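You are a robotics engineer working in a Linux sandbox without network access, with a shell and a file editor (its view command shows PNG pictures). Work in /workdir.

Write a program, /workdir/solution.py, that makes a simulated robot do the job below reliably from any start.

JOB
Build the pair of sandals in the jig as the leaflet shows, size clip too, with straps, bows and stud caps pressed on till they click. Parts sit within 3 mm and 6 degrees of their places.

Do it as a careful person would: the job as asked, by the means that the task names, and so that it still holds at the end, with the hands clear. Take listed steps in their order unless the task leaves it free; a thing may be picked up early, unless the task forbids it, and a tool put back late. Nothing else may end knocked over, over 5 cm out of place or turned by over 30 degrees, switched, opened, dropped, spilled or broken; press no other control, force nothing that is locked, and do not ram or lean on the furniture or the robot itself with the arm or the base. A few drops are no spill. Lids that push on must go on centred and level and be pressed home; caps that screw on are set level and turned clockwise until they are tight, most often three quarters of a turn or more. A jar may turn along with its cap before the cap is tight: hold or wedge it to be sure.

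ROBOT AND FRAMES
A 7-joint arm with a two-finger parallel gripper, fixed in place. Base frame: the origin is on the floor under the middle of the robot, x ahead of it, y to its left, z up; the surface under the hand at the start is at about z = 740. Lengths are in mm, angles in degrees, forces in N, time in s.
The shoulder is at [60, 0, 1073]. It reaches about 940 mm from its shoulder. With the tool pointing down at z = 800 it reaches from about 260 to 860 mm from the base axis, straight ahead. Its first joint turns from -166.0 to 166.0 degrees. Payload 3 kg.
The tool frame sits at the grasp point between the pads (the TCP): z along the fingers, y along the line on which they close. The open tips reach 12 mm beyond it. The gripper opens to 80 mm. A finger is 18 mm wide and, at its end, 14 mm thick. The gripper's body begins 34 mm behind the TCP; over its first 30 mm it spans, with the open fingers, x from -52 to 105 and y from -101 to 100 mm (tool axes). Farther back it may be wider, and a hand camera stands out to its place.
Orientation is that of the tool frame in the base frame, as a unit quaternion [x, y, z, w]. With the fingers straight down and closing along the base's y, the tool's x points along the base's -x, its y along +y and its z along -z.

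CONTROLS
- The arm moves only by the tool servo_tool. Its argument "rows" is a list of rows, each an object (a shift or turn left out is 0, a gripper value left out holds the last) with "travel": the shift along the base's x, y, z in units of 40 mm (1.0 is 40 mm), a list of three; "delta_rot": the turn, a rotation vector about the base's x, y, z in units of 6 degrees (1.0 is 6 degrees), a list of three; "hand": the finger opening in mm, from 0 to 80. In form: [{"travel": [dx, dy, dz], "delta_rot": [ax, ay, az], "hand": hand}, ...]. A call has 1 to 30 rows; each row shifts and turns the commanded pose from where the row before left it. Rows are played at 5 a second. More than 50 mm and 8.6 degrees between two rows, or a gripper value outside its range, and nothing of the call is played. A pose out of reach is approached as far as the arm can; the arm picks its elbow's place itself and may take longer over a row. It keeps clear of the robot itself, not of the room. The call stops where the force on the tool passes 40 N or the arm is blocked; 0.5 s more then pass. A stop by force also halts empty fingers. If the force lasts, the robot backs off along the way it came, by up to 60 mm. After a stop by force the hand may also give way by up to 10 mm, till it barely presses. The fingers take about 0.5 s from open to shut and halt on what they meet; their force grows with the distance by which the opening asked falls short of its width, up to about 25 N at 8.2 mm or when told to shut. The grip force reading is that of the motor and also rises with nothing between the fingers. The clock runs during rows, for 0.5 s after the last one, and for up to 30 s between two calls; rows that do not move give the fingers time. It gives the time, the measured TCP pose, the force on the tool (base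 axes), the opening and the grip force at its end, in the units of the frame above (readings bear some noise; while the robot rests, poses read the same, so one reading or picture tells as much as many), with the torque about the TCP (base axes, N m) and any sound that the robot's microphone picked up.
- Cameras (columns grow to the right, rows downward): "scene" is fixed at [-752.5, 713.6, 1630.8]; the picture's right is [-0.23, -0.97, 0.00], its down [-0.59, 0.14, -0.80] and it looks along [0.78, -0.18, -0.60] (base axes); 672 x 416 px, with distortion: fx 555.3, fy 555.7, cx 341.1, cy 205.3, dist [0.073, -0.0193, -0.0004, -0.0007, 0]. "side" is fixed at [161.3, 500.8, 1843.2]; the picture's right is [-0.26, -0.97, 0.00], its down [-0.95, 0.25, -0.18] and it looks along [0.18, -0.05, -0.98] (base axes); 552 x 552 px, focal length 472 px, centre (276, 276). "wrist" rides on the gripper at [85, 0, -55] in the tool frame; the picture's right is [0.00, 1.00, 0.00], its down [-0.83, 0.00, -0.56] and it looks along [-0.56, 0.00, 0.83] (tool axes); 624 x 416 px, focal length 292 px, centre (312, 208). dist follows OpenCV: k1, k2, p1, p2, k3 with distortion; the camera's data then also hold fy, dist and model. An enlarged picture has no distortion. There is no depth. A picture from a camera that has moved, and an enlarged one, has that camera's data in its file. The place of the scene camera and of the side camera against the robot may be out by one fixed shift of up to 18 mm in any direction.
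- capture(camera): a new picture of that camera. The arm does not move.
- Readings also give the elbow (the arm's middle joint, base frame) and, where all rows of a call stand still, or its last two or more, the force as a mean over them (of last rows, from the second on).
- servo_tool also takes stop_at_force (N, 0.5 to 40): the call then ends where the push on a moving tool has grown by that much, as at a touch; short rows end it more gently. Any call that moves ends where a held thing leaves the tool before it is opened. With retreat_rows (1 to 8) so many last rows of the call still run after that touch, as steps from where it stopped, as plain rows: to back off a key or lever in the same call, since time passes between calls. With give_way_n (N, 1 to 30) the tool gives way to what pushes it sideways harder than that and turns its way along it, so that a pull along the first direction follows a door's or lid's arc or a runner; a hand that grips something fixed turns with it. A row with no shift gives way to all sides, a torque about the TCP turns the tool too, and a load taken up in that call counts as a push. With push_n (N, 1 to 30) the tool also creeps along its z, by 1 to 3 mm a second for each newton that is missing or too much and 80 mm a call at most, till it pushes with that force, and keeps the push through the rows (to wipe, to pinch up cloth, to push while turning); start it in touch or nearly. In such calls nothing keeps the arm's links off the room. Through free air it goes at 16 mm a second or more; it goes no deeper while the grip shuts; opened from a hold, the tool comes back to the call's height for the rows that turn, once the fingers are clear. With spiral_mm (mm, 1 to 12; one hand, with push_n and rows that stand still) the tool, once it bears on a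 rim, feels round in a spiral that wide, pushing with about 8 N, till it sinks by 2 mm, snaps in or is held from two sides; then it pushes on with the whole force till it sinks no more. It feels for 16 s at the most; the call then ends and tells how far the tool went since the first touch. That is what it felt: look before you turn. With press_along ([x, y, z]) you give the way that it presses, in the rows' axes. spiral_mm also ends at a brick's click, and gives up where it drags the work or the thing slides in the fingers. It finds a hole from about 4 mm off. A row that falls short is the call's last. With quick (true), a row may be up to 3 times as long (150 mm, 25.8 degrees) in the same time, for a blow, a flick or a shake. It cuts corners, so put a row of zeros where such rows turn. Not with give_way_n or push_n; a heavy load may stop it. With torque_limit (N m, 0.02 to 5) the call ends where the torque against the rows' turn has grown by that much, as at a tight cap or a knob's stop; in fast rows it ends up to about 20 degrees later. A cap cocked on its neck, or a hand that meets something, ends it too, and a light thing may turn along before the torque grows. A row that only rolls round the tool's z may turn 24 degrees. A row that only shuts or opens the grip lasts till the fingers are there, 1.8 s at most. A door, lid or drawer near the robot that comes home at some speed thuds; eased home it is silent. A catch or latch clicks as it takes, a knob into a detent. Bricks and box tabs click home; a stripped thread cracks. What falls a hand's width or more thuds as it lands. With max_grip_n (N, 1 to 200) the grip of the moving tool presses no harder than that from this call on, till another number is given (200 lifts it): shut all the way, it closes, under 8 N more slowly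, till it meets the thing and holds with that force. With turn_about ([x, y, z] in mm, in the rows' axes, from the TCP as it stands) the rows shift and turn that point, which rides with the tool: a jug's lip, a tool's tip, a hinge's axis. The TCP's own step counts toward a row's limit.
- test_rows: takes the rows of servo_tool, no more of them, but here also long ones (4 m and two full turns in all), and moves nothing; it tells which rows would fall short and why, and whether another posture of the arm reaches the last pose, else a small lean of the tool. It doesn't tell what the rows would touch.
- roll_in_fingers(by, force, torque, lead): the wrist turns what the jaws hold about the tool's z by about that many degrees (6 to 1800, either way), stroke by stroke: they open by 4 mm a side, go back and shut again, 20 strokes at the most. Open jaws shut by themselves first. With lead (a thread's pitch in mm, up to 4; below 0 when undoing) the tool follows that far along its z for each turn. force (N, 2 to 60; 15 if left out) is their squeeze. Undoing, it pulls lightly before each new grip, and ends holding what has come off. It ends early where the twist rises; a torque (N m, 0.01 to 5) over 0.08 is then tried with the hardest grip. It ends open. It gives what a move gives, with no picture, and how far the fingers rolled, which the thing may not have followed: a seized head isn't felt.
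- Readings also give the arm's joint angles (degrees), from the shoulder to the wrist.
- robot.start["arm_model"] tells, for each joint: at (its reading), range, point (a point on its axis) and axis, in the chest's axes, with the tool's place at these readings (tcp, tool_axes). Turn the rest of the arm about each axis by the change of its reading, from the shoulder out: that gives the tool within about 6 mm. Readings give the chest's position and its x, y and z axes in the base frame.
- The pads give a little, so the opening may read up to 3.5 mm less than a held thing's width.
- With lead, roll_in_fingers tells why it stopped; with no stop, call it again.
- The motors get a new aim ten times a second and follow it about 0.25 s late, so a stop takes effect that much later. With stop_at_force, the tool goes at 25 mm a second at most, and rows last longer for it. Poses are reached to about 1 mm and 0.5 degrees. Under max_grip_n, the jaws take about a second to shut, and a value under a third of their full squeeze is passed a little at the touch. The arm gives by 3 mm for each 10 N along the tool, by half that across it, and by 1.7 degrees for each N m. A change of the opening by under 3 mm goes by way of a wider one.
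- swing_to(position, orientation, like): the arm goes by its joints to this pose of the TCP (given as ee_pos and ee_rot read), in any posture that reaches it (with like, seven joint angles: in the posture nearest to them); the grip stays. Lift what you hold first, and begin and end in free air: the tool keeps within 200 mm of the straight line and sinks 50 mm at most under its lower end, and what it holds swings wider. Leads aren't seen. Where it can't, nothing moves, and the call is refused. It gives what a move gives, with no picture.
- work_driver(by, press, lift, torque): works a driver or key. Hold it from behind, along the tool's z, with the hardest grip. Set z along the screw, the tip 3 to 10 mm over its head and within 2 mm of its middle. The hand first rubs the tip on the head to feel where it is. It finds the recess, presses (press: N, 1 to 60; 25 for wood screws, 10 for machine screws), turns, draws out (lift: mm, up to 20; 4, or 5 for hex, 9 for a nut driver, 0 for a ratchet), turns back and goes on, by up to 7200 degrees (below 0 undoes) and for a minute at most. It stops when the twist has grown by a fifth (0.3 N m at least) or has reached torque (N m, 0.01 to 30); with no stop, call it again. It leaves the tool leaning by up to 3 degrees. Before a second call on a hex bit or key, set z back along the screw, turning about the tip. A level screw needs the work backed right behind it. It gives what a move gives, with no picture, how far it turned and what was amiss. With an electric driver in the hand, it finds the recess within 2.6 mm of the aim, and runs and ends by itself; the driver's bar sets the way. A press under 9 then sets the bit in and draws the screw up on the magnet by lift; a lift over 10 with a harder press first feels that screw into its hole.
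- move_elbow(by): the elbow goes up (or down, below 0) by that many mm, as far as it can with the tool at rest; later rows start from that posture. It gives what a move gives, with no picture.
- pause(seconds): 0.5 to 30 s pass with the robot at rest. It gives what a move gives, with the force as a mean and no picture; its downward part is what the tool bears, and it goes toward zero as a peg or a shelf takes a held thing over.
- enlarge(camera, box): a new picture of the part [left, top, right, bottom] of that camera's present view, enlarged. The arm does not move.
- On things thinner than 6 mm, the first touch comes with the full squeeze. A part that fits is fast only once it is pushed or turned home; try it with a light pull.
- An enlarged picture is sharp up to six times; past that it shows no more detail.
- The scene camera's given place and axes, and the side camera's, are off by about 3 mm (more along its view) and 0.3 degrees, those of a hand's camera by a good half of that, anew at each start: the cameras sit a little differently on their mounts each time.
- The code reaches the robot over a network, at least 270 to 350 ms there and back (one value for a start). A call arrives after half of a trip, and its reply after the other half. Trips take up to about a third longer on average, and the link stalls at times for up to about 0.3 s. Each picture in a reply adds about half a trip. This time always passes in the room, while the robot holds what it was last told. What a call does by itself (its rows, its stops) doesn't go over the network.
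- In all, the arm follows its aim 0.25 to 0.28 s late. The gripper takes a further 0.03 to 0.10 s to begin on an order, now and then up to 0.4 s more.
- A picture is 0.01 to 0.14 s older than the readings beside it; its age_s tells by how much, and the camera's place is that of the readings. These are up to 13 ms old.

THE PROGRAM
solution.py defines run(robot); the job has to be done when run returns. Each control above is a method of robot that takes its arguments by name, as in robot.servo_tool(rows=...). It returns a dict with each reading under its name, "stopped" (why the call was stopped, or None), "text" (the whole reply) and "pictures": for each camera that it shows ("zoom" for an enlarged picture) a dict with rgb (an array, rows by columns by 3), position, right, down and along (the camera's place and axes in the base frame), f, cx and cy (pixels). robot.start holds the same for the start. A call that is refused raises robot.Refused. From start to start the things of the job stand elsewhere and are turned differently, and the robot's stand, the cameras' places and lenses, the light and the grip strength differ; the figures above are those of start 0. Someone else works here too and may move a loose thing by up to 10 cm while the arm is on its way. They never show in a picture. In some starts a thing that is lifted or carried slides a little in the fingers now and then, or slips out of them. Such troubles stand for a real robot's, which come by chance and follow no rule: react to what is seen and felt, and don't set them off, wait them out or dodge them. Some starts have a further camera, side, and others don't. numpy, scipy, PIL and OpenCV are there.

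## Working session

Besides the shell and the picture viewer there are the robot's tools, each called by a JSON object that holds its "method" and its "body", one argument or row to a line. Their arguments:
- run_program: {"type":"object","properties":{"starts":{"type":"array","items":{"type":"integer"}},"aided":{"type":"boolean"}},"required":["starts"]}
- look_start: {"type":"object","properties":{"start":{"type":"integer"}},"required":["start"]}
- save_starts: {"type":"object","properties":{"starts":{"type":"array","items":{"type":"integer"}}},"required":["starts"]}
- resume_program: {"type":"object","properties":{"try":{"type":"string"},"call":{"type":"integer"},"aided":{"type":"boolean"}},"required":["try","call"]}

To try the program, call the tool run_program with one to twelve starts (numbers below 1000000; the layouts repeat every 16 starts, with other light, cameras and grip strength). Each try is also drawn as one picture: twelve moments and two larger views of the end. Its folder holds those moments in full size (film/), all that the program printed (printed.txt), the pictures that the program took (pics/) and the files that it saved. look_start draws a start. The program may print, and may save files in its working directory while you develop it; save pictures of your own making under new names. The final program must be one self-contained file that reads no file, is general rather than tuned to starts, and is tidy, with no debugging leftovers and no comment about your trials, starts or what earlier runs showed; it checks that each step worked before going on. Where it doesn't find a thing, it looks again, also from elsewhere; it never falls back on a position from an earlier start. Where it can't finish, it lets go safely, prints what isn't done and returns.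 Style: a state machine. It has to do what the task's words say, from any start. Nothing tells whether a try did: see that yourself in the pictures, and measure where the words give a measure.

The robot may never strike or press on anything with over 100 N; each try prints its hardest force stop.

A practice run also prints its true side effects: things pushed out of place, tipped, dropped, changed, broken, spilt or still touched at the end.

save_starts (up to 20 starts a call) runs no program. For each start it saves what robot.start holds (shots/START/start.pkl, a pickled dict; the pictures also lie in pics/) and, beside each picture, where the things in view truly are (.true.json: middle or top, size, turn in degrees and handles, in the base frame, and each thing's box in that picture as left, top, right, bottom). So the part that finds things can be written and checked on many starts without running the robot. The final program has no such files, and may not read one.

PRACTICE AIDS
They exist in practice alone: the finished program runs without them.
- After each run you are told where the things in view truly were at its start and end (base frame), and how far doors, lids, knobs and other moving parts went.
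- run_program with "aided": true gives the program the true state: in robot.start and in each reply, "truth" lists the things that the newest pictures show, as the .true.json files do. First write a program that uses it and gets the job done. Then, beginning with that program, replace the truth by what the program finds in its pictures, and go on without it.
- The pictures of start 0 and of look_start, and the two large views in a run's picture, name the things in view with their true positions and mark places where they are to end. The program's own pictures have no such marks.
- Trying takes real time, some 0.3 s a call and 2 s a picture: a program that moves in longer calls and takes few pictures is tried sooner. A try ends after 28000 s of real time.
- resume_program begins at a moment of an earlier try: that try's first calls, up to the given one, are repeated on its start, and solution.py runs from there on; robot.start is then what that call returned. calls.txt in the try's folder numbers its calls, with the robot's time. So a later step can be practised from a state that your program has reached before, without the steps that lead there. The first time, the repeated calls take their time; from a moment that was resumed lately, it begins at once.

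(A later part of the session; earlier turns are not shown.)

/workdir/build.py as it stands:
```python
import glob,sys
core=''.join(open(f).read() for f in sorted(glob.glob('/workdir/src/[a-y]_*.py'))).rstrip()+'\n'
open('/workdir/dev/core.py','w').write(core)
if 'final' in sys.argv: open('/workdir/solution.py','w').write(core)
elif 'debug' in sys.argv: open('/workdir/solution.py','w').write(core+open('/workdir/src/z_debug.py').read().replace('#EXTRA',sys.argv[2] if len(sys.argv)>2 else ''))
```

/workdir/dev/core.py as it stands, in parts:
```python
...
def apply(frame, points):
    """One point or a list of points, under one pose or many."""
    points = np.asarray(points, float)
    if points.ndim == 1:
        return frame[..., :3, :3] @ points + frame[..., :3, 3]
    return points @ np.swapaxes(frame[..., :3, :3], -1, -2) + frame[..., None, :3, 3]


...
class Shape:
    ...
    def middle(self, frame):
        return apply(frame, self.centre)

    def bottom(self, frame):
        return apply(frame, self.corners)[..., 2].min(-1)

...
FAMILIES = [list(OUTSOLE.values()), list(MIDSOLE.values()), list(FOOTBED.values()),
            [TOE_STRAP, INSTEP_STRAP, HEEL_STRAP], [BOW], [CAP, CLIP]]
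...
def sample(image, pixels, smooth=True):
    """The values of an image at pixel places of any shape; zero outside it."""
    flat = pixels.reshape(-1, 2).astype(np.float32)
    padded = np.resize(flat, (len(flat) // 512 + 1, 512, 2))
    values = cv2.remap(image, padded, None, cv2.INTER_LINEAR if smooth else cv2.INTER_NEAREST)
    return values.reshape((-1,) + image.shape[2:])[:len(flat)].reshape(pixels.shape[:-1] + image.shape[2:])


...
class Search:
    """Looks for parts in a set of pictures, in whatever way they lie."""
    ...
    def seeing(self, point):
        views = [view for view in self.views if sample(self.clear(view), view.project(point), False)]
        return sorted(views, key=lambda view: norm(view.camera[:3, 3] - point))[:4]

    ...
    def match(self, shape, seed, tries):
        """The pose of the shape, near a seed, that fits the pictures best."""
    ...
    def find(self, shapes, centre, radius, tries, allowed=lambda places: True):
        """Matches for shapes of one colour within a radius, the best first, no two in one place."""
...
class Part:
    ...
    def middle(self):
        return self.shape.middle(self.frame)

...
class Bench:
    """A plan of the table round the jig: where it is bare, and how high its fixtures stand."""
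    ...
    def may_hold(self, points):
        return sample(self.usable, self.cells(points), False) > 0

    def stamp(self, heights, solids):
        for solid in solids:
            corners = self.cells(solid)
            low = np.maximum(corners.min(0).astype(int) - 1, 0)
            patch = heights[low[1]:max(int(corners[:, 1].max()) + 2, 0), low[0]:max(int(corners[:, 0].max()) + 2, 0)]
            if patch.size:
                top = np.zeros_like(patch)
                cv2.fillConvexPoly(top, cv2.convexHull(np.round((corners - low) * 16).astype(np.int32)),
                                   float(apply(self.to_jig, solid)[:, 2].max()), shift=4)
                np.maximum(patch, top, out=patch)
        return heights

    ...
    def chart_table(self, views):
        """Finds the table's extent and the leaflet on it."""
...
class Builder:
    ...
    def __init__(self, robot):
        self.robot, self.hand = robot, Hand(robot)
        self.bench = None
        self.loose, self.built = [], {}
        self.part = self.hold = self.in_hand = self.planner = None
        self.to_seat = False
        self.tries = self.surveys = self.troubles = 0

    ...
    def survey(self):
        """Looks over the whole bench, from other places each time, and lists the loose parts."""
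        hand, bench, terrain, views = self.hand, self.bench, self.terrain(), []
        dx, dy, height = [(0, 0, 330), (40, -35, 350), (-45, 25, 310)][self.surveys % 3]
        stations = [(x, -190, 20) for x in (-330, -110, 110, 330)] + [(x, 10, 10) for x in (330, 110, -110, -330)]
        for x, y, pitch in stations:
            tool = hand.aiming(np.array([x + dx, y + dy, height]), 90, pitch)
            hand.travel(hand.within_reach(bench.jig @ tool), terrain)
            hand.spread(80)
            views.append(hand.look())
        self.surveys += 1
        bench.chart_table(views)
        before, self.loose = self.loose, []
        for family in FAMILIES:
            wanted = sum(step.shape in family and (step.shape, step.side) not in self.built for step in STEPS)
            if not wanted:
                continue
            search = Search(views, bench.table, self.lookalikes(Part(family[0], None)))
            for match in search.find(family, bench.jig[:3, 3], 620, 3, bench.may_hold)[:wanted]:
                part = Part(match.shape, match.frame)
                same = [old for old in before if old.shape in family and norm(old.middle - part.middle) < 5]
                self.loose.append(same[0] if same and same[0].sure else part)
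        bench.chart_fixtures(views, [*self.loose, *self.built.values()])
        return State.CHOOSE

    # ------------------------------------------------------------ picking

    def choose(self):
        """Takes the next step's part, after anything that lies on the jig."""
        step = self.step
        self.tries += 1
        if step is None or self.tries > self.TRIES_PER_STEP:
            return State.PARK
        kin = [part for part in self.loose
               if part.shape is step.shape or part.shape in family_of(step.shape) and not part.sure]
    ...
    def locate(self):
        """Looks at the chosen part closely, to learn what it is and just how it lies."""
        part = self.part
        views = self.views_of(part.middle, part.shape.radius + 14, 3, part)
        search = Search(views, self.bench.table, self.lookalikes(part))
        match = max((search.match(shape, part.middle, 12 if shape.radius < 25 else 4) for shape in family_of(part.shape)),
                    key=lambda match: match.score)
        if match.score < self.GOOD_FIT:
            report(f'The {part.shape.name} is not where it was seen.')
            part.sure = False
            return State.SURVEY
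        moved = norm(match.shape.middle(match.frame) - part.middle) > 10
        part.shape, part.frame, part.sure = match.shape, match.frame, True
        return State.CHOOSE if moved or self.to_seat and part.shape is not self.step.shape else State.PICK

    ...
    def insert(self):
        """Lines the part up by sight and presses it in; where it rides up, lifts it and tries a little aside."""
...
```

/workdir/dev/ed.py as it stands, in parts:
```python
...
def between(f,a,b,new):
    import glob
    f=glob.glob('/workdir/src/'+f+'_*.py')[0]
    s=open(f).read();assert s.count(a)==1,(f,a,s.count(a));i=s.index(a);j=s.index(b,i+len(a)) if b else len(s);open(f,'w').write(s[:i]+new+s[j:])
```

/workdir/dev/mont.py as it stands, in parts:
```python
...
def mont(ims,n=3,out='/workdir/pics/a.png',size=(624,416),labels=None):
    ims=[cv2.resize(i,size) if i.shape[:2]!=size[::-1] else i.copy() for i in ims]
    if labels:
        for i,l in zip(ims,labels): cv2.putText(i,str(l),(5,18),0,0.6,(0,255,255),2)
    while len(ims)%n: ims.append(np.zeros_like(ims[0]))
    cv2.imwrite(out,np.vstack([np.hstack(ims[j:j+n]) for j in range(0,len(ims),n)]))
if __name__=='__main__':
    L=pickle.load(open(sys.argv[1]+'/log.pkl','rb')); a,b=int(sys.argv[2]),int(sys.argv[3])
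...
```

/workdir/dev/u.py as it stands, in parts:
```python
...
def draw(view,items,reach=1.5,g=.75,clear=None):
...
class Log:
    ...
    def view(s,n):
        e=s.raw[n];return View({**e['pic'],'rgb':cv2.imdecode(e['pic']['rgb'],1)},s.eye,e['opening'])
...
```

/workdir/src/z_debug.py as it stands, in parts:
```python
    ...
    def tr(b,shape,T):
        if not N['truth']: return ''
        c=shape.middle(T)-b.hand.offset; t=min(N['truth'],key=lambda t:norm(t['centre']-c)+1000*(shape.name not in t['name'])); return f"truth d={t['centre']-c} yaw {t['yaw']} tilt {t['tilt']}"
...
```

```bash
cd /workdir && cat dev/t_survey.py; cat dev/t_plan.py; ls runs; ls dev; df -h . | tail -1
```

```text
from u import *
import warnings;warnings.simplefilter('ignore')
for s in map(int,sys.argv[1:]):
    L=pickle.load(open(f'runs/009_start{s}/log.pkl','rb'));eye=Eye()
    V=[View(e['pic'],eye,80) for e in L[1:7]]
    px=np.concatenate([v.rgb[:290:3,::3].reshape(-1,3) for v in V]);t=cv2.threshold(px[:,0].copy(),0,1,cv2.THRESH_OTSU)[0];eye.table_colour=np.median(px[px[:,0]>t],0)
    t=time.time();J=[find_jig(v,740) for v in V];print(s,[j and round(j.score,2) for j in J])
    j=max([j for j in J if j],key=lambda j:j.score);jig=calibrate(eye,j.frame,V);print(jig[:3,3],ypr(jig),eye.mount[:3,3],ypr(eye.mount),refine(JIG,jig,V,LEVEL).score,time.time()-t)
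    S=Search(V,jig[2,3]);I=[]
    def allowed(P):
        q=apply(inv(jig),P.reshape(-1,3)).reshape(P.shape);return (abs(q[...,0])<450)&(q[...,1]>-240)&((q[...,1]<185)|(q[...,0]>300)|(q[...,0]<-250))&(q[...,1]<300)
    for shapes in (list(OUTSOLE.values()),list(MIDSOLE.values()),list(FOOTBED.values()),[TOE_STRAP,INSTEP_STRAP,HEEL_STRAP],[BOW],[CAP,CLIP]):
        t=time.time();M=S.find(shapes,jig[:3,3],560,3,allowed);o=[]
        for m in M:
            c=m.shape.middle(m.frame);tr=min(L[0]['truth'],key=lambda t:norm(t['centre']-c));d=norm(tr['centre']-c)
            o.append(f"{m.shape.name[:6]}{m.shape.side or ''} {m.score:.2f} d{d:.0f} t{norm(tipping(UP,m.frame[:3,2])):.0f}"+('' if m.shape.name in tr['name'] and d<10 else '?'));I.append((m.shape,m.frame))
        print('  %.1fs'%(time.time()-t),len(S.seeds(shapes[0],jig[:3,3],560,allowed)),' | '.join(o))
    mont([draw(v,I) for v in V])
from u import *
import warnings;warnings.simplefilter('ignore')
ims=[]
for s in map(int,sys.argv[1:]):
    L=pickle.load(open(f'runs/009_start{s}/log.pkl','rb'));eye=Eye();arm=Arm(pickle.load(open(f'shots/{s}/start.pkl','rb')))
    V=[View(e['pic'],eye,80) for e in L[1:7]]
    px=np.concatenate([v.rgb[:290:3,::3].reshape(-1,3) for v in V]);t=cv2.threshold(px[:,0].copy(),0,1,cv2.THRESH_OTSU)[0];eye.table_colour=np.median(px[px[:,0]>t],0)
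    j=find_jig(V[3],740);jig=calibrate(eye,j.frame,V);t=time.time()
    b=Builder.__new__(Builder);b.bench=bench=Bench(jig);b.built={};bench.chart_table(V);t1=time.time()
    b.loose=[Part(m.shape,m.frame) for f,n in zip(FAMILIES,(2,2,2,6,2,3)) for m in Search(V,bench.table).find(f,jig[:3,3],620,3,bench.may_hold)[:n]];t2=time.time()
    bench.chart_fixtures(V,b.loose);T=b.terrain();print(s,len(b.loose),t1-t,t2-t1,time.time()-t2)
    im=cv2.applyColorMap(np.clip(T.exact*2.2,0,255).astype(np.uint8),cv2.COLORMAP_JET);im[bench.usable==0]//=2
    for p in T.free_spots(35,arm.shoulder): cv2.circle(im,tuple(bench.cells(p).astype(int).tolist()),8,(255,255,255))
    ims.append(im[::-1].copy())
    for p in b.loose:
        if p.shape.radius<25: p.frame=shift(*p.middle[:2],bench.table)@turn(z=np.degrees(np.arctan2(p.frame[1,0],p.frame[0,0])))
    o=[]
    for st in STEPS:
        c=[p for p in b.loose if p.shape is st.shape] or [p for p in b.loose if p.shape in family_of(st.shape)]
        if not c: o.append('missing');continue
        p=c[0];t=time.time();P=Planner(arm,b.terrain(p),st.shape,b.seat(st),lambda T:True);g,d=P.choose(p.frame,True)
        o.append(f"{st.shape.name[:5]} "+(f"{g.cost:.0f} l{norm(tipping(-UP,g.tool[:3,2])):.0f} {'' if d else 'VIA'}" if g else 'NONE')+(' %.1fs'%(time.time()-t) if time.time()-t>1 else ''))
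        b.loose.remove(p);b.built[st.shape,st.side]=Part(st.shape,b.seat(st))
    print(' | '.join(o))
mont(ims)
002_start3
003_start3
004_start3
005_start3
006_start3
007_start3
008_start3
009_start0
009_start1
009_start10
009_start13
009_start14
009_start15
009_start6
009_start9
010_start0
base0.py
c1.py
core.py
ed.py
exp1.py
m1.py
m2.py
m3.py
m4.py
m5.py
mont.py
sole.npy
t_cls.py
t_plan.py
t_survey.py
u.py
/dev/vda        252G  1.8G   80G   3% /
```

```bash
cd /workdir && cat > dev/t_sv.py <<'E'
from u import *
import os
def sv(d,show=False):
    L=Log(d);a=[e for e in L.states if e['name']=='SURVEY'][0]['view'];V=[L.view(n) for n in range(a,a+8)]
    s=int(L.d.split('start')[1]);bench=Bench(L.jig);bench.chart_table(V);I=[];o=[];t=time.time()
    T=L.start.get('truth') or [];off=L.states[-1]['offset']
    for f,n in zip(FAMILIES,(2,2,2,6,2,3)):
        S=Search(V,bench.table);M=S.find(f,L.jig[:3,3],620,3,bench.may_hold)
        for k,m in enumerate(M[:n+1]):
            c=m.shape.middle(m.frame);tr=min(T,key=lambda t:norm(t['centre']-c));d=norm(tr['centre']-c+off)
            o.append(('(' if k>=n else '')+f"{m.shape.name[:4]}{ {-1:'L',1:'R',None:''}[m.shape.side]} {m.score:.2f}"+('' if m.shape.name in tr['name'] and d<4 else f"?{apply(bench.to_jig,c).round().astype(int)}d{d:.0f}v{len(S.seeing(c))}".replace(' ',',')))
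            if k<n: I.append((m.shape,m.frame))
        if len(M)<n: o.append('MISSING')
    print(s,'%.0fs'%(time.time()-t),' '.join(o))
    if show: mont([draw(v,I) for v in V],3)
    return L,V,bench,I
if __name__=='__main__':
    for d in sys.argv[1:]: sv(d,True)
E
python3 build.py; cd dev; python3 t_sv.py 010_start0; cat mont.py
```

```text
0 10s outsR 0.87 outsL 0.85 midsR 0.75 midsL 0.71 footL 0.89 footR 0.89 heel 0.86 toe  0.81 toe  0.78 heel 0.78 inst 0.72?[-157,,419,,,29]d208v2 inst 0.68 (inst 0.66 bow 0.89 bow 0.81 stud 0.79?[-202,-198,,,,3]d61v3 stud 0.78?[,-11,-168,,,,9]d2v3 stud 0.76 (stud 0.56?[-515,,134,,,33]d265v2
import cv2,numpy as np,pickle,sys
def mont(ims,n=3,out='/workdir/pics/a.png',size=(624,416),labels=None):
    ims=[cv2.resize(i,size) if i.shape[:2]!=size[::-1] else i.copy() for i in ims]
    if labels:
        for i,l in zip(ims,labels): cv2.putText(i,str(l),(5,18),0,0.6,(0,255,255),2)
    while len(ims)%n: ims.append(np.zeros_like(ims[0]))
    cv2.imwrite(out,np.vstack([np.hstack(ims[j:j+n]) for j in range(0,len(ims),n)]))
if __name__=='__main__':
    L=pickle.load(open(sys.argv[1]+'/log.pkl','rb')); a,b=int(sys.argv[2]),int(sys.argv[3])
    g=float(sys.argv[5]) if len(sys.argv)>5 else 1
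    mont([(255*(e['pic']['rgb'][...,::-1]/255.)**g).astype(np.uint8) for e in L[a:b]],out='/workdir/pics/'+sys.argv[4],labels=[f"{i} {L[i]['name']}" for i in range(a,min(b,len(L)))])
```

View /workdir/pics/a.png

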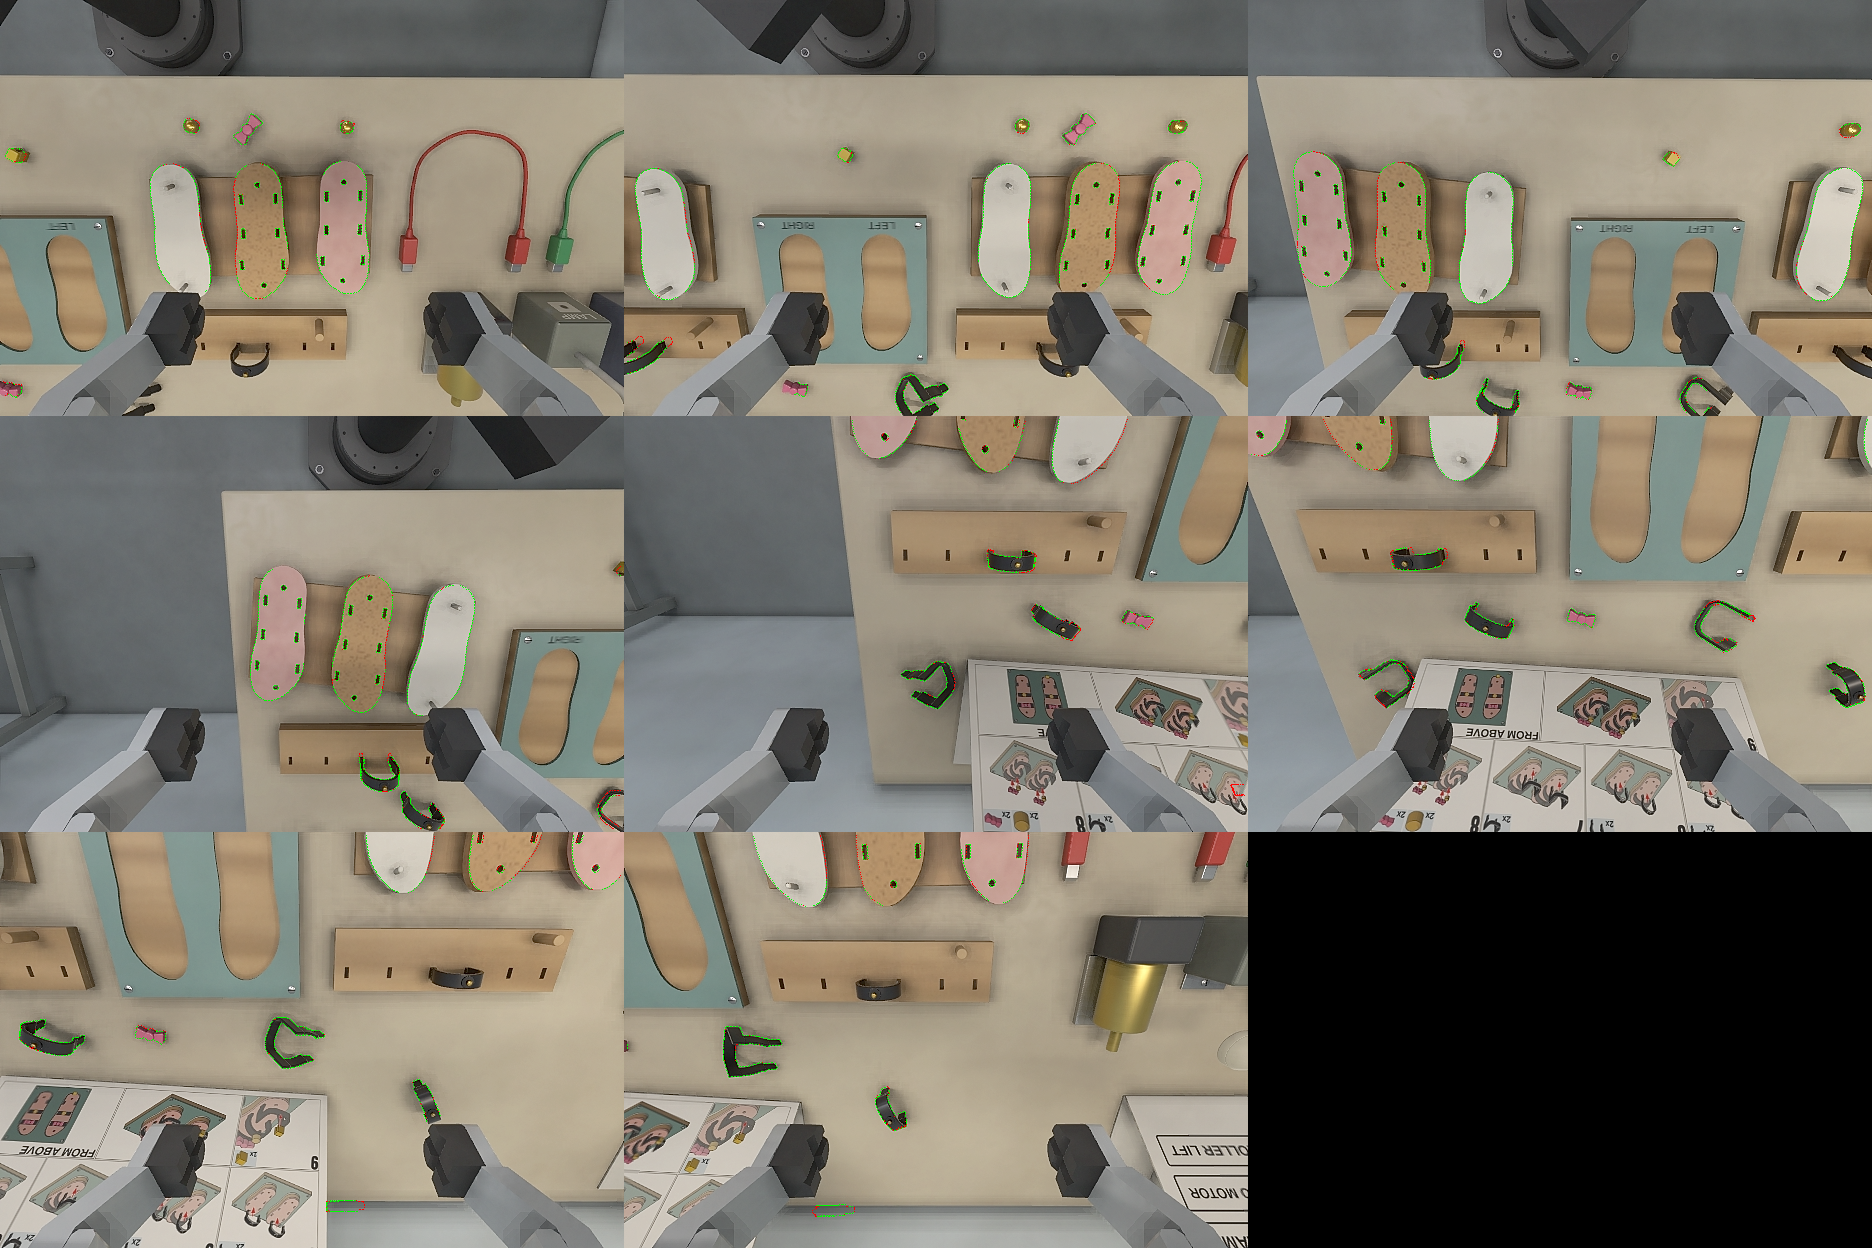

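```bash
cd /workdir && cat > /tmp/e.py <<'E'
import sys;sys.path.insert(0,'dev');from ed import *
sub('c','''    def stamp(self''','''    def bears(self, part):
        """Whether a part could rest so: on the table, or over something that stands on it."""
        cells = self.cells(apply(part.frame, part.shape.probes[0][1]))
        afloat = part.shape.bottom(part.frame) > self.table + 10 and sample(self.bare, cells, False).mean() > .8
        return self.may_hold(part.middle) and not afloat

    def stamp(self''')
sub('e','''        stations = [(x, -190, 20) for x in (-330, -110, 110, 330)] + [(x, 10, 10) for x in (330, 110, -110, -330)]
''','''        stations = [(-330, -170, 20), (-110, -200, 20), (110, -150, 20), (330, -200, 20),
                    (330, 40, 10), (110, -20, 10), (-110, 40, 10), (-330, -20, 10)]
''')
between('e','''            for match in search.find(family''','''        bench.chart_fixtures''','''            matches = search.find(family, bench.jig[:3, 3], 620, 3, bench.may_hold)
            parts = [Part(match.shape, match.frame) for match in sorted(matches, key=self.doubt)]
            for part in list(filter(bench.bears, parts))[:wanted]:
                same = [old for old in before if old.shape in family and norm(old.middle - part.middle) < 5]
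                self.loose.append(same[0] if same and same[0].sure else part)
''')
sub('e','''    # ------------------------------------------------------------ picking
''','''    def doubt(self, match):
        """A match counts for less where a close look has found nothing."""
        middle = match.shape.middle(match.frame)
        return .2 * sum(norm(middle - miss) < 20 for miss in self.misses) - match.score

    # ------------------------------------------------------------ picking
''')
sub('e',"self.loose, self.built = [], {}","self.loose, self.built, self.misses = [], {}, []")
sub('e',"            part.sure = False\n","            part.sure = False\n            self.misses.append(part.middle)\n")
E
python3 /tmp/e.py && python3 build.py debug
```

```text
(no output)
```

{"method": "run_program", "body": {
  "starts": [0],
  "aided": true
}}

```text
start 0: the program ran to its end; ended at 1018 s after 577 calls; force stops 0; side effects: none; picture: runs/011_start0/film.png
truly, at the start (base frame, mm): rubber outsole middle [377.0, 278.0, 772.0], turned -51.0 degrees; cork midsole middle [43.0, 601.0, 766.0], turned -44.0 degrees; pink footbed middle [490.0, 138.0, 762.0], turned -51.0 degrees; rubber outsole middle [107.0, 539.0, 772.0], turned -44.0 degrees; cork midsole middle [434.0, 208.0, 766.0], turned -51.0 degrees; pink footbed middle [-23.0, 664.0, 762.0], turned -44.0 degrees; size clip middle [171.0, 356.0, 747.0], turned 12.0 degrees; heel strap middle [341.0, 639.0, 748.0], turned 24.0 degrees; instep strap middle [165.0, 698.0, 774.0], turned -45.0 degrees; toe strap middle [281.0, 817.0, 762.0], turned -109.0 degrees; pink bow middle [-26.0, 514.0, 745.0], turned -176.0 degrees; gold stud cap middle [-103.0, 587.0, 746.0], turned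 -131.0 degrees; heel strap middle [703.0, 394.0, 748.0], turned -115.0 degrees; instep strap middle [525.0, 337.0, 774.0], turned -45.0 degrees; toe strap middle [533.0, 435.0, 762.0], turned -71.0 degrees; pink bow middle [460.0, 513.0, 745.0], turned -60.0 degrees
truly, at the end (base frame, mm): rubber outsole middle [263.0, 501.0, 764.0], turned -45.0 degrees; cork midsole middle [264.0, 501.0, 765.0], turned -45.0 degrees; pink footbed middle [264.0, 501.0, 773.0], turned -45.0 degrees; rubber outsole middle [331.0, 434.0, 764.0], turned -44.0 degrees; cork midsole middle [331.0, 434.0, 765.0], turned -44.0 degrees; pink footbed middle [332.0, 434.0, 773.0], turned -44.0 degrees; size clip middle [171.0, 356.0, 747.0], turned 12.0 degrees; heel strap middle [224.0, 463.0, 788.0], turned -45.0 degrees; instep strap middle [262.0, 500.0, 790.0], turned -45.0 degrees; toe strap middle [356.0, 459.0, 784.0], turned -44.0 degrees; pink bow middle [-26.0, 514.0, 745.0], turned -176.0 degrees; gold stud cap middle [-103.0, 587.0, 746.0], turned -131.0 degrees; heel strap middle [703.0, 394.0, 748.0], turned -115.0 degrees; instep strap middle [330.0, 432.0, 790.0], turned -45.0 degrees; toe strap middle [288.0, 526.0, 784.0], turned -46.0 degrees; pink bow middle [460.0, 513.0, 745.0], turned -60.0 degrees
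The instep strap is not where it was seen.
There is no way to grip the heel strap as it lies.
There is no way to grip the heel strap as it lies.
There is no way to grip the heel strap as it lies.
There is no way to grip the heel strap as it lies.
There is no way to grip the heel strap as it lies.
There is no way to grip the heel strap as it lies.
There is no way to grip the heel strap as it lies.
There is no way to grip the heel strap as it lies.
There is no way to grip the heel strap as it lies.
There is no way to grip the heel strap as it lies.
There is no way to grip the heel strap as it lies.
There is no way to grip the heel strap as it lies.
There is no way to grip the heel strap as it lies.
Not done: right heel strap, left bow, right bow, left stud cap, right stud cap, left size clip
```

```bash
cd /workdir; cut -c1-230 runs/011_start0/out.txt | grep -v "CARRY\|INSERT\|VERIFY\|PICK" | head -120
```

```text
[c0 v1 0s] FIND_JIG left outsole | None try 0
[c3 v2 3s] CALIBRATE left outsole | None try 0
  jig [296.36 466.8  739.71] [-44.79   0.02  -0.05] mount [-1.48 -1.59 -0.71] [-0.17 -0.11  0.16] [161. 147. 123.] offset [-0.84  0.47 -0.28] [-0.09 -0.09 -0.02]
[c19 v10 26s] SURVEY left outsole | None try 0
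  outsol-1 [190 -77  31] t0 | outsol1 [-186  -82   31] t0 | midsol1 [279 -87  26] t0 | midsol-1 [-276  -84   26] t0 | footbe1 [-366  -86   23] t0 | footbe-1 [369 -97  22] t0 | heel s [-91 153   8] t49 | toe st [-259  235   23] t0 
[c36 v18 60s] LOCATE left outsole | outsole try 1
  -> outsole -1 [378.55 279.32 759.08] [-50.77   0.01  -0.14]  outsol-1:0.78 outsol1:0.53 truth d=[-0.5  0.9  0.9] yaw -51.0 tilt 0
  grip cost 7.3 spin 90 pad [-0.61 -0.   11.04] lean 5 strain 1.1 direct True 0.7s
  v22 in hand True 0.85/0.85 moved [-0.18 -0.37  0.11] [0.14 0.03 0.19] w 49.1 truth d=[0.08 0.76 0.95] yaw -51.0 tilt 1
  v23 in hand True 0.87/0.87 moved [-0.06  0.01  0.07] [ 0.1  -0.08  0.02] w 49.1 truth d=[-0.33  0.34  1.66] yaw -45.0 tilt 0
    c59 {'stopped in row 11': 'the force on the tool changed by as much as was '} F [0.4, 0.7, 1.2] w 49.1 [251.5, 487.5, 770.5]
    c60 {'stopped in row 6': 'the force on the tool changed by as much as was '} F [-0.7, 0.9, 1.7] w 49.1 [251.5, 487.7, 770.4]
  press False short 1.5 [] aim err [0.49 0.19] end [1.21 0.2  1.51] lean 5 [ 80  30 -10 127  16  29  11]
  v24 in hand True 0.88/0.88 moved [ 0.02 -0.02  0.01] [ 0.07 -0.17  0.05] w 49.1 truth d=[-0.01  0.05  1.55] yaw -45.0 tilt 1
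    c65 {'stopped in row 13': 'the force on the tool changed by as much as was '} F [0.0, 0.2, 0.1] w 49.1 [250.5, 488.4, 767.7]
  press True short -1.2 [] aim err [0.32 0.  ] end [ 0.02  0.01 -1.25] lean 5 [ 80  31 -10 127  16  28  11]
  seen outs 0.80 [ 0.3  0.4 -0.9] [-0.1 -0.3 -0.2]
[c72 v27 117s] LOCATE right outsole | outsole try 1
  -> outsole 1 [108.83 541.13 759.  ] [-43.67  -0.08   0.01]  outsol-1:0.52 outsol1:0.84 truth d=[-0.82  0.13  0.82] yaw -44.0 tilt 0
  grip cost 6.5 spin 90 pad [-0.61 -0.   11.04] lean 5 strain 0.3 direct True 0.7s
  v31 in hand True 0.86/0.87 moved [-0.03 -0.31  0.16] [0.14 0.05 0.11] w 49.1 truth d=[-0.21  0.1   1.14] yaw -44.0 tilt 1
  v32 in hand True 0.86/0.87 moved [0.04 0.05 0.06] [ 0.08  0.02 -0.05] w 49.1 truth d=[0.25 0.5  1.55] yaw -45.0 tilt 1
    c96 {'stopped in row 12': 'the force on the tool changed by as much as was '} F [0.0, 0.2, 1.4] w 49.1 [319.1, 420.6, 768.1]
  press True short -0.9 [] aim err [-0.27 -0.47] end [-0.31  0.58 -0.91] lean 5 [ 73  28 -13 133  18  26   0]
  seen outs 0.80 [-0.   1.  -0.8] [-0.  -0.2  0. ]
[c103 v35 160s] LOCATE left midsole | midsole try 1
  -> midsole -1 [ 43.91 603.43 759.5 ] [-43.56  -0.07  -0.05]  midsol-1:0.81 midsol1:0.72 truth d=[-0.05  0.14  0.11] yaw -44.0 tilt 0
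  grip cost 1.0 spin 90 pad [-0.17 -0.    5.87] lean 5 strain 0.3 direct True 1.1s
  v39 in hand True 0.82/0.83 moved [ 0.25 -0.49 -0.05] [ 0.36 -0.15 -0.12] w 49.7 truth d=[ 0.48  0.11 -0.23] yaw -44.0 tilt 0
  v40 in hand True 0.89/0.90 moved [ 0.07 -0.01 -0.04] [0.14 0.06 0.07] w 49.7 truth d=[-0.05  0.9   0.03] yaw -45.0 tilt 1
    c126 {'stopped in row 9': 'the force on the tool changed by as much as was '} F [-0.2, 0.3, 0.7] w 49.7 [252.6, 489.4, 789.0]
  press False short 17.3 [] aim err [0.46 0.45] end [ 0.67  0.74 17.36] lean 5 [ 83  28 -14 127  18  31  10]
  v41 in hand True 0.89/0.89 moved [ 0.02 -0.01 -0.01] [ 0.04 -0.01  0.03] w 49.7 truth d=[ 0.32  0.79 -0.14] yaw -45.0 tilt 0
    c130 {'stopped in row 6': 'the force on the tool changed by as much as was '} F [0.0, -0.5, 0.3] w 49.7 [251.4, 489.8, 788.3]
  press False short 16.6 [] aim err [0.27 0.5 ] end [-0.29  0.16 16.66] lean 5 [ 83  28 -13 127  18  30  10]
  v42 in hand True 0.89/0.90 moved [ 0.01 -0.01 -0.01] [ 0.01 -0.    0.04] w 49.7 truth d=[ 0.79  0.63 -0.23] yaw -46.0 tilt 0
    c134 {'stopped in row 7': 'the force on the tool changed by as much as was '} F [-1.8, -0.9, 1.9] w 49.7 [252.0, 489.7, 788.3]
  press False short 16.7 [] aim err [0.42 0.41] end [ 0.12  0.41 16.57] lean 5 [ 83  28 -13 127  17  31  10]
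  v43 in hand True 0.89/0.89 moved [ 0.01  0.   -0.07] [ 0.01 -0.28  0.06] w 49.7 truth d=[0.1  0.72 0.49] yaw -45.0 tilt 0
    c138 {'stopped in row 7': 'the force on the tool changed by as much as was '} F [-0.5, 0.3, -0.4] w 49.7 [251.1, 487.7, 789.1]
  press False short 17.4 [] aim err [ 0.58 -0.92] end [ 0.91 -1.66 17.4 ] lean 5 [ 83  28 -13 128  17  31  11]
  v44 in hand True 0.89/0.89 moved [-0.01 -0.04 -0.03] [-0.03 -0.13  0.05] w 49.7 truth d=[ 0.5  -0.04  0.22] yaw -45.0 tilt 0
    c142 {'stopped in row 9': 'the force on the tool changed by as much as was '} F [-0.1, -0.2, 1.1] w 49.7 [251.6, 490.3, 788.4]
  press False short 16.7 [] aim err [-0.86  0.47] end [-0.61  0.59 16.8 ] lean 5 [ 82  28 -13 127  17  31  11]
  v45 in hand True 0.89/0.89 moved [ 0.02  0.01 -0.  ] [-0.02  0.06  0.01] w 49.7 truth d=[0.47 0.33 0.39] yaw -45.0 tilt 0
    c148 {'stopped in row 10': 'the force on the tool changed by as much as was '} F [-0.8, -0.9, 1.4] w 49.7 [252.4, 489.9, 788.2]
  press False short 16.5 [] aim err [ 0.37 -0.19] end [ 0.18  0.79 16.44] lean 6 [ 82  28 -12 127  17  31  10]
  v46 in hand True 0.89/0.89 moved [-0.    0.   -0.04] [-0.01 -0.17  0.06] w 49.7 truth d=[0.42 0.47 0.19] yaw -45.0 tilt 0
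    c153 {'stopped in row 9': 'the force on the tool changed by as much as was '} F [0.5, -0.1, 2.3] w 49.6 [252.8, 490.5, 789.1]
  press False short 17.4 [] aim err [-0.08  2.19] end [ 0.17  1.6  17.46] lean 5 [ 82  28 -12 127  16  31  11]
  v47 in hand True 0.88/0.88 moved [-0.01 -0.01 -0.01] [0.02 0.03 0.04] w 49.6 truth d=[-0.16  0.67  0.07] yaw -45.0 tilt 0
    c158 {'stopped in row 7': 'the force on the tool changed by as much as was '} F [1.2, -0.4, 1.5] w 49.6 [249.4, 488.9, 789.0]
  press False short 17.3 [] aim err [ 0.07 -2.52] end [-1.   -2.02 17.27] lean 6 [ 82  28 -12 127  16  32  12]
[c159 v48 261s] LAY_DOWN left midsole | midsole try 1
  v48 in hand True 0.89/0.89 moved [ 0.01  0.   -0.05] [ 0.02 -0.23  0.07] w 49.6 truth d=[-0.48  0.11  0.57] yaw -45.0 tilt 1
  v49 in hand True 0.84/0.84 moved [-0.06  0.01  0.02] [-0.01 -0.02 -0.  ] w 49.6 truth d=[-0.12  0.94  0.23] yaw 0.0 tilt 0
    c166 {'stopped in row 12': 'the force on the tool changed by as much as was '} F [-0.8, 0.0, 0.8] w 49.6 [107.6, 383.8, 753.5]
[c168 v50 278s] LOCATE left midsole | midsole try 2
  -> midsole -1 [107.58 402.92 739.46] [-0.12 -0.1  -0.03]  midsol-1:0.86 midsol1:0.74 truth d=[-0.76  0.22  0.01] yaw 0.0 tilt 0
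  grip cost 1.7 spin 90 pad [-0.43 -0.    6.43] lean 10 strain 0.5 direct True 0.8s
  v54 in hand True 0.85/0.86 moved [-0.28 -0.34 -0.29] [-0.11  0.24 -0.07] w 49.2 truth d=[0.04 0.43 0.02] yaw 0.0 tilt 0
  v55 in hand True 0.91/0.91 moved [-0.   -0.04 -0.03] [-0.   -0.05  0.04] w 49.2 truth d=[0.26 0.6  0.48] yaw -45.0 tilt 0
    c193 {'stopped in row 22': 'the force on the tool changed by as much as was '} F [0.2, -0.9, 0.9] w 49.2 [251.0, 489.8, 774.0]
  press True short 1.0 [] aim err [-0.11 -0.24] end [-0.69  1.06  0.96] lean 10 [ 78  31  -9 123  14  36  12]
  seen mids 0.82 [-0.9  1.2  0.4] [-0.   0.1 -0.3]
[c200 v58 322s] LOCATE right midsole | midsole try 1
  -> midsole 1 [435.13 208.88 759.6 ] [-50.94  -0.02  -0.04]  midsol-1:0.68 midsol1:0.77 truth d=[ 0.09  1.14 -0.  ] yaw -51.0 tilt 0
  grip cost 1.3 spin 90 pad [-0.43  0.    6.42] lean 10 strain 0.1 direct True 0.9s
  v62 in hand True 0.80/0.82 moved [-0.02  0.07 -0.31] [ 0.69  0.26 -0.24] w 49.4 truth d=[-0.15  0.69 -0.01] yaw -51.0 tilt 1
  v63 in hand True 0.89/0.91 moved [ 0.03 -0.02 -0.1 ] [ 0.35 -0.07  0.03] w 49.4 truth d=[-0.16  0.83 -0.16] yaw -45.0 tilt 1
    c225 {'stopped in row 23': 'the force on the tool changed by as much as was '} F [0.0, 0.0, 2.3] w 49.4 [320.7, 421.5, 773.9]
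  press True short 0.9 [] aim err [-0.36  0.05] end [-0.17 -0.54  0.83] lean 10 [ 75  29 -16 129  20  34  -2]
  seen mids 0.85 [0.3 0.2 0.2] [0.  0.1 0.4]
[c232 v66 371s] LOCATE left footbed | footbed try 1
  -> footbed -1 [491.6  139.08 759.56] [-50.87  -0.07  -0.06]  footbe-1:0.87 footbe1:0.75 truth d=[-0.54  0.24 -0.46] yaw -51.0 tilt 0
  grip cost 9.2 spin 90 pad [-0.57 -0.   10.45] lean 5 strain 0.7 direct True 0.8s
  v70 in hand True 0.78/0.79 moved [-0.27 -0.38 -0.23] [-0.26  0.    0.18] w 49.0 truth d=[ 0.45  0.9  -0.07] yaw -51.0 tilt 1
  v71 in hand True 0.87/0.87 moved [-0.06 -0.07 -0.02] [-0.17 -0.07  0.06] w 49.0 truth d=[ 0.15 -0.06  0.16] yaw -46.0 tilt 0
    c255 {'stopped in row 6': 'the force on the tool changed by as much as was '} F [-1.5, -1.1, 0.4] w 49.0 [250.9, 490.9, 789.8]
  press False short 4.3 [] aim err [-0.59 -0.18] end [-0.58  0.23  4.2 ] lean 5 [ 89  29 -19 126  20  32   9]
  v72 in hand True 0.86/0.87 moved [-0.02 -0.03 -0.07] [ 0.07 -0.29  0.04] w 49.0 truth d=[0.06 0.35 0.23] yaw -45.0 tilt 0
    c260 {'stopped in row 9': 'the force on the tool changed by as much as was '} F [-0.4, -0.2, 1.2] w 49.0 [250.7, 490.9, 789.9]
  press False short 4.4 [] aim err [ 0.14 -0.  ] end [-0.66  0.07  4.35] lean 6 [ 89  29 -19 127  20  32   9]
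  v73 in hand True 0.87/0.87 moved [ 0.   -0.01 -0.05] [ 0.01 -0.16  0.03] w 49.0 truth d=[ 0.43  1.05 -0.22] yaw -45.0 tilt 0
    c265 {'stopped in row 9': 'the force on the tool changed by as much as was '} F [-0.7, -0.3, -0.1] w 49.0 [251.3, 491.0, 790.0]
  press False short 4.5 [] aim err [-0.53  0.9 ] end [-0.37  0.56  4.49] lean 5 [ 88  29 -18 126  20  32   9]
  v74 in hand True 0.86/0.87 moved [-0.01 -0.   -0.02] [ 0.02 -0.06  0.01] w 49.0 truth d=[0.07 0.31 0.09] yaw -45.0 tilt 0
    c270 {'stopped in row 9': 'the force on the tool changed by as much as was '} F [0.2, -1.2, 0.8] w 49.0 [251.6, 490.0, 789.9]
  press False short 4.4 [] aim err [ 0.45 -0.92] end [0.61 0.07 4.41] lean 6 [ 88  29 -18 127  20  32   9]
  v75 in hand True 0.87/0.87 moved [ 0.02 -0.    0.02] [-0.02  0.13  0.03] w 49.0 truth d=[-0.14  0.5  -0.07] yaw -45.0 tilt 0
    c274 {'stopped in row 9': 'the force on the tool changed by as much as was '} F [0.3, -1.3, 1.2] w 49.0 [250.5, 491.1, 790.5]
  press False short 5.0 [] aim err [-1.62 -0.1 ] end [-0.84  0.09  5.05] lean 5 [ 88  29 -18 127  20  32  10]
  v76 in hand True 0.87/0.87 moved [-0.   -0.02  0.07] [-0.01  0.32  0.05] w 49.0 truth d=[0.63 0.07 0.14] yaw -46.0 tilt 0
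    c278 {'stopped in row 9': 'the force on the tool changed by as much as was '} F [0.2, -0.9, 1.7] w 49.0 [251.3, 490.2, 789.7]
  press False short 4.2 [] aim err [ 0.88 -0.05] end [0.23 0.06 4.19] lean 5 [ 87  29 -17 127  20  32   9]
  v77 in hand True 0.86/0.87 moved [-0.01 -0.   -0.  ] [ 0.03 -0.09  0.02] w 49.0 truth d=[ 0.63  0.94 -0.03] yaw -45.0 tilt 0
    c282 {'stopped in row 9': 'the force on the tool changed by as much as was '} F [-0.1, -1.5, 1.4] w 49.0 [253.0, 491.5, 790.7]
  press False short 5.1 [] aim err [0.43 2.21] end [0.48 2.15 5.15] lean 5 [ 87  29 -17 126  19  32   9]
  v78 in hand True 0.86/0.86 moved [-0.    0.01 -0.04] [ 0.04 -0.12  0.02] w 49.0 truth d=[ 0.3   0.19 -0.36] yaw -45.0 tilt 0
    c286 {'stopped in row 14': 'the force on the tool changed by as much as was '} F [-0.2, -0.9, 1.2] w 49.0 [250.0, 488.6, 786.1]
  press True short 0.6 [] aim err [ 0.6  -2.06] end [ 0.33 -2.01  0.58] lean 5 [ 87  29 -17 127  19  31   9]
  seen foot 0.84 [ 0.5 -1.7  0.2] [0.1 0.1 0. ]
[c293 v81 475s] LOCATE right footbed | footbed try 1
  -> footbed 1 [-20.95 665.72 759.34] [-43.65  -0.08  -0.05]  footbe-1:0.73 footbe1:0.85 truth d=[-0.93  0.49 -0.38] yaw -44.0 tilt 0
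  grip cost 7.6 spin 90 pad [-0.01 -0.    9.41] lean 0 strain 0.4 direct True 0.9s
  v85 in hand True 0.79/0.81 moved [ 0.34  0.15 -0.04] [ 0.39 -0.16 -0.75] w 49.5 truth d=[0.56 0.1  0.42] yaw -44.0 tilt 1
  v86 in hand True 0.81/0.81 moved [ 0.14  0.04 -0.1 ] [ 0.15  0.09 -0.05] w 49.5 truth d=[-0.19  0.6   0.22] yaw -44.0 tilt 1
    c316 {'stopped in row 9': 'the force on the tool changed by as much as was '} F [-0.2, -0.2, 1.0] w 49.5 [319.9, 421.1, 783.6]
  press True short 0.7 [] aim err [-0.76 -0.33] end [-0.83 -1.01  0.68] lean 1 [ 81  26 -19 136  25  21  -6]
  seen foot 0.80 [-0.7 -0.8  0.2] [0.  0.  0.2]
[c323 v89 519s] LOCATE left toe strap | toe strap try 1
  -> toe strap None [532.67 435.24 740.24] [108.75  -0.02   0.07]  toe st:0.65 instep:0.21 heel s:0.14 truth d=[-0.52  0.19 -0.77] yaw -71.0 tilt 0
  grip cost 0.4 spin 90 pad [0. 0. 4.] lean 5 strain 0.2 direct True 0.9s
  v93 in hand True 0.82/0.84 moved [ 0.32 -0.2   0.37] [-0.1   0.62 -0.06] w 52.8 truth d=[-0.6   0.44  0.12] yaw -71.0 tilt 1
  v94 in hand True 0.76/0.76 moved [ 0.07 -0.07  0.1 ] [-0.    0.3  -0.23] w 52.8 truth d=[-0.13 -0.18  0.29] yaw -45.0 tilt 0
    c345 {'heard': 'snap', 'stopped in row 24': 'the force on the tool changed by as much as was '} F [0.7, -0.3, 1.2] w 52.8 [287.8, 526.0, 790.4]
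  press True short 0.5 ['snap'] aim err [-0.16  0.32] end [-0.47 -0.04  0.54] lean 4 [ 91  35 -24 117  26  37   4]
  seen foot 0.80 [ 0.1 -1.7 -0.1] [-0.   0.1  0.1] | toe  0.75 [-0.1 -0.6  1.2] [-0.8 -0.4 -0.5]
[c352 v97 558s] LOCATE right toe strap | toe strap try 1
  -> toe strap None [279.83 816.89 739.76] [71.41 -0.04 -0.01]  toe st:0.83 instep:0.00 heel s:0.09 truth d=[ 0.33  0.58 -0.27] yaw -109.0 tilt 0
```

```bash
cd /workdir && cut -c1-200 runs/011_start0/out.txt | grep -v "CARRY\|INSERT\|VERIFY\|PICK\|stopped in row" | sed -n '99,150p' | sed 's/  */ /g; s/lean \([0-9]*\) \[.*/lean \1/'; grep -n "INSERT" runs/011_start0/out.txt | cut -c1-50 | tr '\n' ' '; sed -n '118,126p' runs/011_start0/calls.txt | cut -c1-100
```

```text
 press True short 0.6 ['snap'] aim err [-0.74 -0.02] end [-0.53 -1.17 0.56] lean 24
 seen foot 0.80 [-1.4 -2.2 -0. ] [-0.1 0.1 -0.2] | toe 0.75 [-0.4 -1.6 0.9] [-0.3 -0. -0.6]
[c382 v105 607s] LOCATE left instep strap | instep strap try 1
 -> instep strap None [164.72 698.28 745.69] [134.87 -0.11 0. ] toe st:0.21 instep:0.48 heel s:0.11 truth d=[-0.47 0.22 -0.23] yaw -45.0 tilt 0
 grip cost 0.5 spin 90 pad [ 0. -0. 4.] lean 0 strain 0.3 direct True 0.9s
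 v109 in hand True 0.73/0.75 moved [ 0.28 -0.24 0.2 ] [ 0.05 0.42 -0.22] w 44.5 truth d=[-0.6 -0.34 0.36] yaw -45.0 tilt 0
 v110 in hand True 0.73/0.74 moved [ 0.14 -0.04 0.03] [0.03 0.29 0.01] w 44.5 truth d=[-0.92 -0.21 0.21] yaw -45.0 tilt 0
 press True short 0.6 ['snap'] aim err [ 0.13 -0.36] end [ 0.03 -0.88 0.57] lean 0
 seen foot 0.82 [ 0.7 -2.6 -0.2] [-0.3 0.2 0.1] | inst 0.62 [ 0.4 -1.5 1.1] [-0.7 0.3 -0.7]
[c413 v113 653s] LOCATE right instep strap | instep strap try 1
 -> instep strap None [524.84 337.3 745.65] [134.27 0.04 -0.02] toe st:0.31 instep:0.66 heel s:0.10 truth d=[-0.69 0.14 -0.11] yaw -45.0 tilt 0
 grip cost 1.0 spin 90 pad [-0. -0. 4.] lean 0 strain 0.1 direct True 0.8s
 v117 in hand True 0.84/0.85 moved [-0.07 -0.21 -0.2 ] [-0.18 0.53 -0.55] w 44.8 truth d=[-0.19 0.56 0.68] yaw -45.0 tilt 1
 v118 in hand True 0.84/0.84 moved [-0.04 -0.05 -0. ] [-0.16 -0.04 -0.04] w 44.8 truth d=[-0.59 -0.01 0.06] yaw -44.0 tilt 1
 press False short 7.9 [] aim err [-0.76 0.67] end [-1.07 0.15 7.88] lean 1
 v119 in hand True 0.82/0.82 moved [-0. 0.02 -0.01] [-0.14 -0.01 -0.08] w 44.8 truth d=[-0.27 0.05 0.39] yaw -44.0 tilt 0
 press True short 0.8 ['snap'] aim err [0.17 0.09] end [-0.03 0.64 0.76] lean 1
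 seen foot 0.79 [-0.5 0.2 -0.1] [0. 0.1 0. ] | inst 0.66 [ 0.5 -0.5 1.2] [-0.6 -1.9 -0.6]
[c450 v122 713s] LOCATE left heel strap | heel strap try 1
 -> heel strap None [328.56 665.87 742.38] [23.37 49.04 -0.07] toe st:0.24 instep:0.14 heel s:0.67 truth d=[-0.04 0.4 0.09] yaw 24.0 tilt 49
 grip cost 3.4 spin 90 pad [-0. -0. 4.] lean 24 strain 1.3 direct True 0.9s
 v126 in hand True 0.66/0.70 moved [-0.35 -0.73 -0.49] [ 1.06 -0.13 -0.73] w 47.6 truth d=[-0.24 0.6 -0.23] yaw 23.0 tilt 49
 v127 in hand True 0.74/0.74 moved [-0.09 -0.05 -0.04] [ 0.16 -0.17 -0.06] w 47.6 truth d=[-0.14 0.61 0.24] yaw -45.0 tilt 1
 press True short 0.9 ['snap'] aim err [-0.19 0.06] end [-0. 0.83 0.95] lean 26
 seen foot 0.73 [ 0.8 -0.2 0.2] [0.1 0.1 0.1] | heel 0.72 [-0. -0.8 -0.2] [-1.1 -0. 0.4]
[c482 v130 764s] LOCATE right heel strap | instep strap try 1
!! The instep strap is not where it was seen.
 -> instep strap None [465.3 891.72 768.3 ] [-43.99 54.03 132.17] toe st:0.00 instep:0.00 heel s:0.00 truth d=[-229.8 -387.77 32.37] yaw -45.0 tilt 0
[c482 v130 764s] SURVEY right heel strap | instep strap try 1
 heel s [339 233 8] t49 | bow [-262 -195 5] t180 | bow [ 83 147 6] t0 | stud c [-369 -197 4] t90 | stud c [-202 -198 5] t90 | stud c [ -11 -168 8] t82 leaflet True
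[c498 v138 789s] LOCATE right heel strap | heel strap try 2
 -> heel strap None [728.65 382.08 741.65] [-115.15 49.11 0.16] toe st:0.24 instep:0.12 heel s:0.54 truth d=[-0.13 0.07 0.93] yaw -115.0 tilt 49
 grip None direct False 0.0s
!! There is no way to grip the heel strap as it lies.
[c504 v141 798s] LOCATE right heel strap | heel strap try 3
 -> heel strap None [728.53 381.98 742.19] [-114.8 49.1 0.06] toe st:0.12 instep:0.18 heel s:0.60 truth d=[0.12 0.29 0.42] yaw -115.0 tilt 49
 grip None direct False 0.0s
!! There is no way to grip the heel strap as it lies.
[c510 v144 806s] LOCATE right heel strap | heel strap try 4
 -> heel strap None [728.41 382.13 741.88] [-114.94 49.06 0.07] toe st:0.14 instep:0.12 heel s:0.52 truth d=[0.15 0.07 0.73] yaw -115.0 tilt 49
 grip None direct False 0.0s
!! There is no way to grip the heel strap as it lies.
[c516 v147 817s] LOCATE right heel strap | heel strap try 5
 -> heel strap None [728.45 382.04 741.84] [-115.07 49.12 0.17] toe st:0.23 instep:0.12 heel s:0.55 truth d=[0.09 0.07 0.76] yaw -115.0 tilt 49
 grip None direct False 0.0s
!! There is no way to grip the heel strap as it lies.
[c522 v150 825s] LOCATE right heel strap | heel strap try 6
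 -> heel strap None [728.61 382. 742.31] [-114.97 49.11 0.14] toe st:0.14 instep:0.09 heel s:0.58 truth d=[-0.05 0.23 0.23] yaw -115.0 tilt 49
 grip None direct False 0.0s
!! There is no way to grip the heel strap as it lies.
[c528 v153 832s] LOCATE right heel strap | heel strap try 7
 -> heel strap None [728.53 382.08 741.48] [-115.33 49.08 0.23] toe st:0.23 instep:0.12 heel s:0.54 truth d=[-0.06 0.07 1.03] yaw -115.0 tilt 49
12:[c56 v23 91s] INSERT left outsole | outsole try 28:[c92 v32 144s] INSERT right outsole | outsole t 40:[c123 v40 192s] INSERT left midsole | midsole t 75:[c190 v55 306s] INSERT left midsole | midsole t 87:[c220 v63 350s] INSERT right midsole | midsole  99:[c251 v71 399s] INSERT left footbed | footbed t 132:[c312 v86 503s] INSERT right footbed | footbed 144:[c342 v94 542s] INSERT left toe strap | toe st 156:[c371 v102 583s] INSERT right toe strap | toe  168:[c402 v110 634s] INSERT left instep strap | in 180:[c432 v118 676s] INSERT right instep strap | i 196:[c470 v127 742s] INSERT left heel strap | heel 118 219.6 s servo_tool
119 221.2 s servo_tool
120 223.6 s servo_tool
121 224.0 s enlarge
122 224.8 s test_rows
123 228.3 s servo_tool
124 228.6 s enlarge
125 230.3 s servo_tool
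126 232.9 s servo_tool
```

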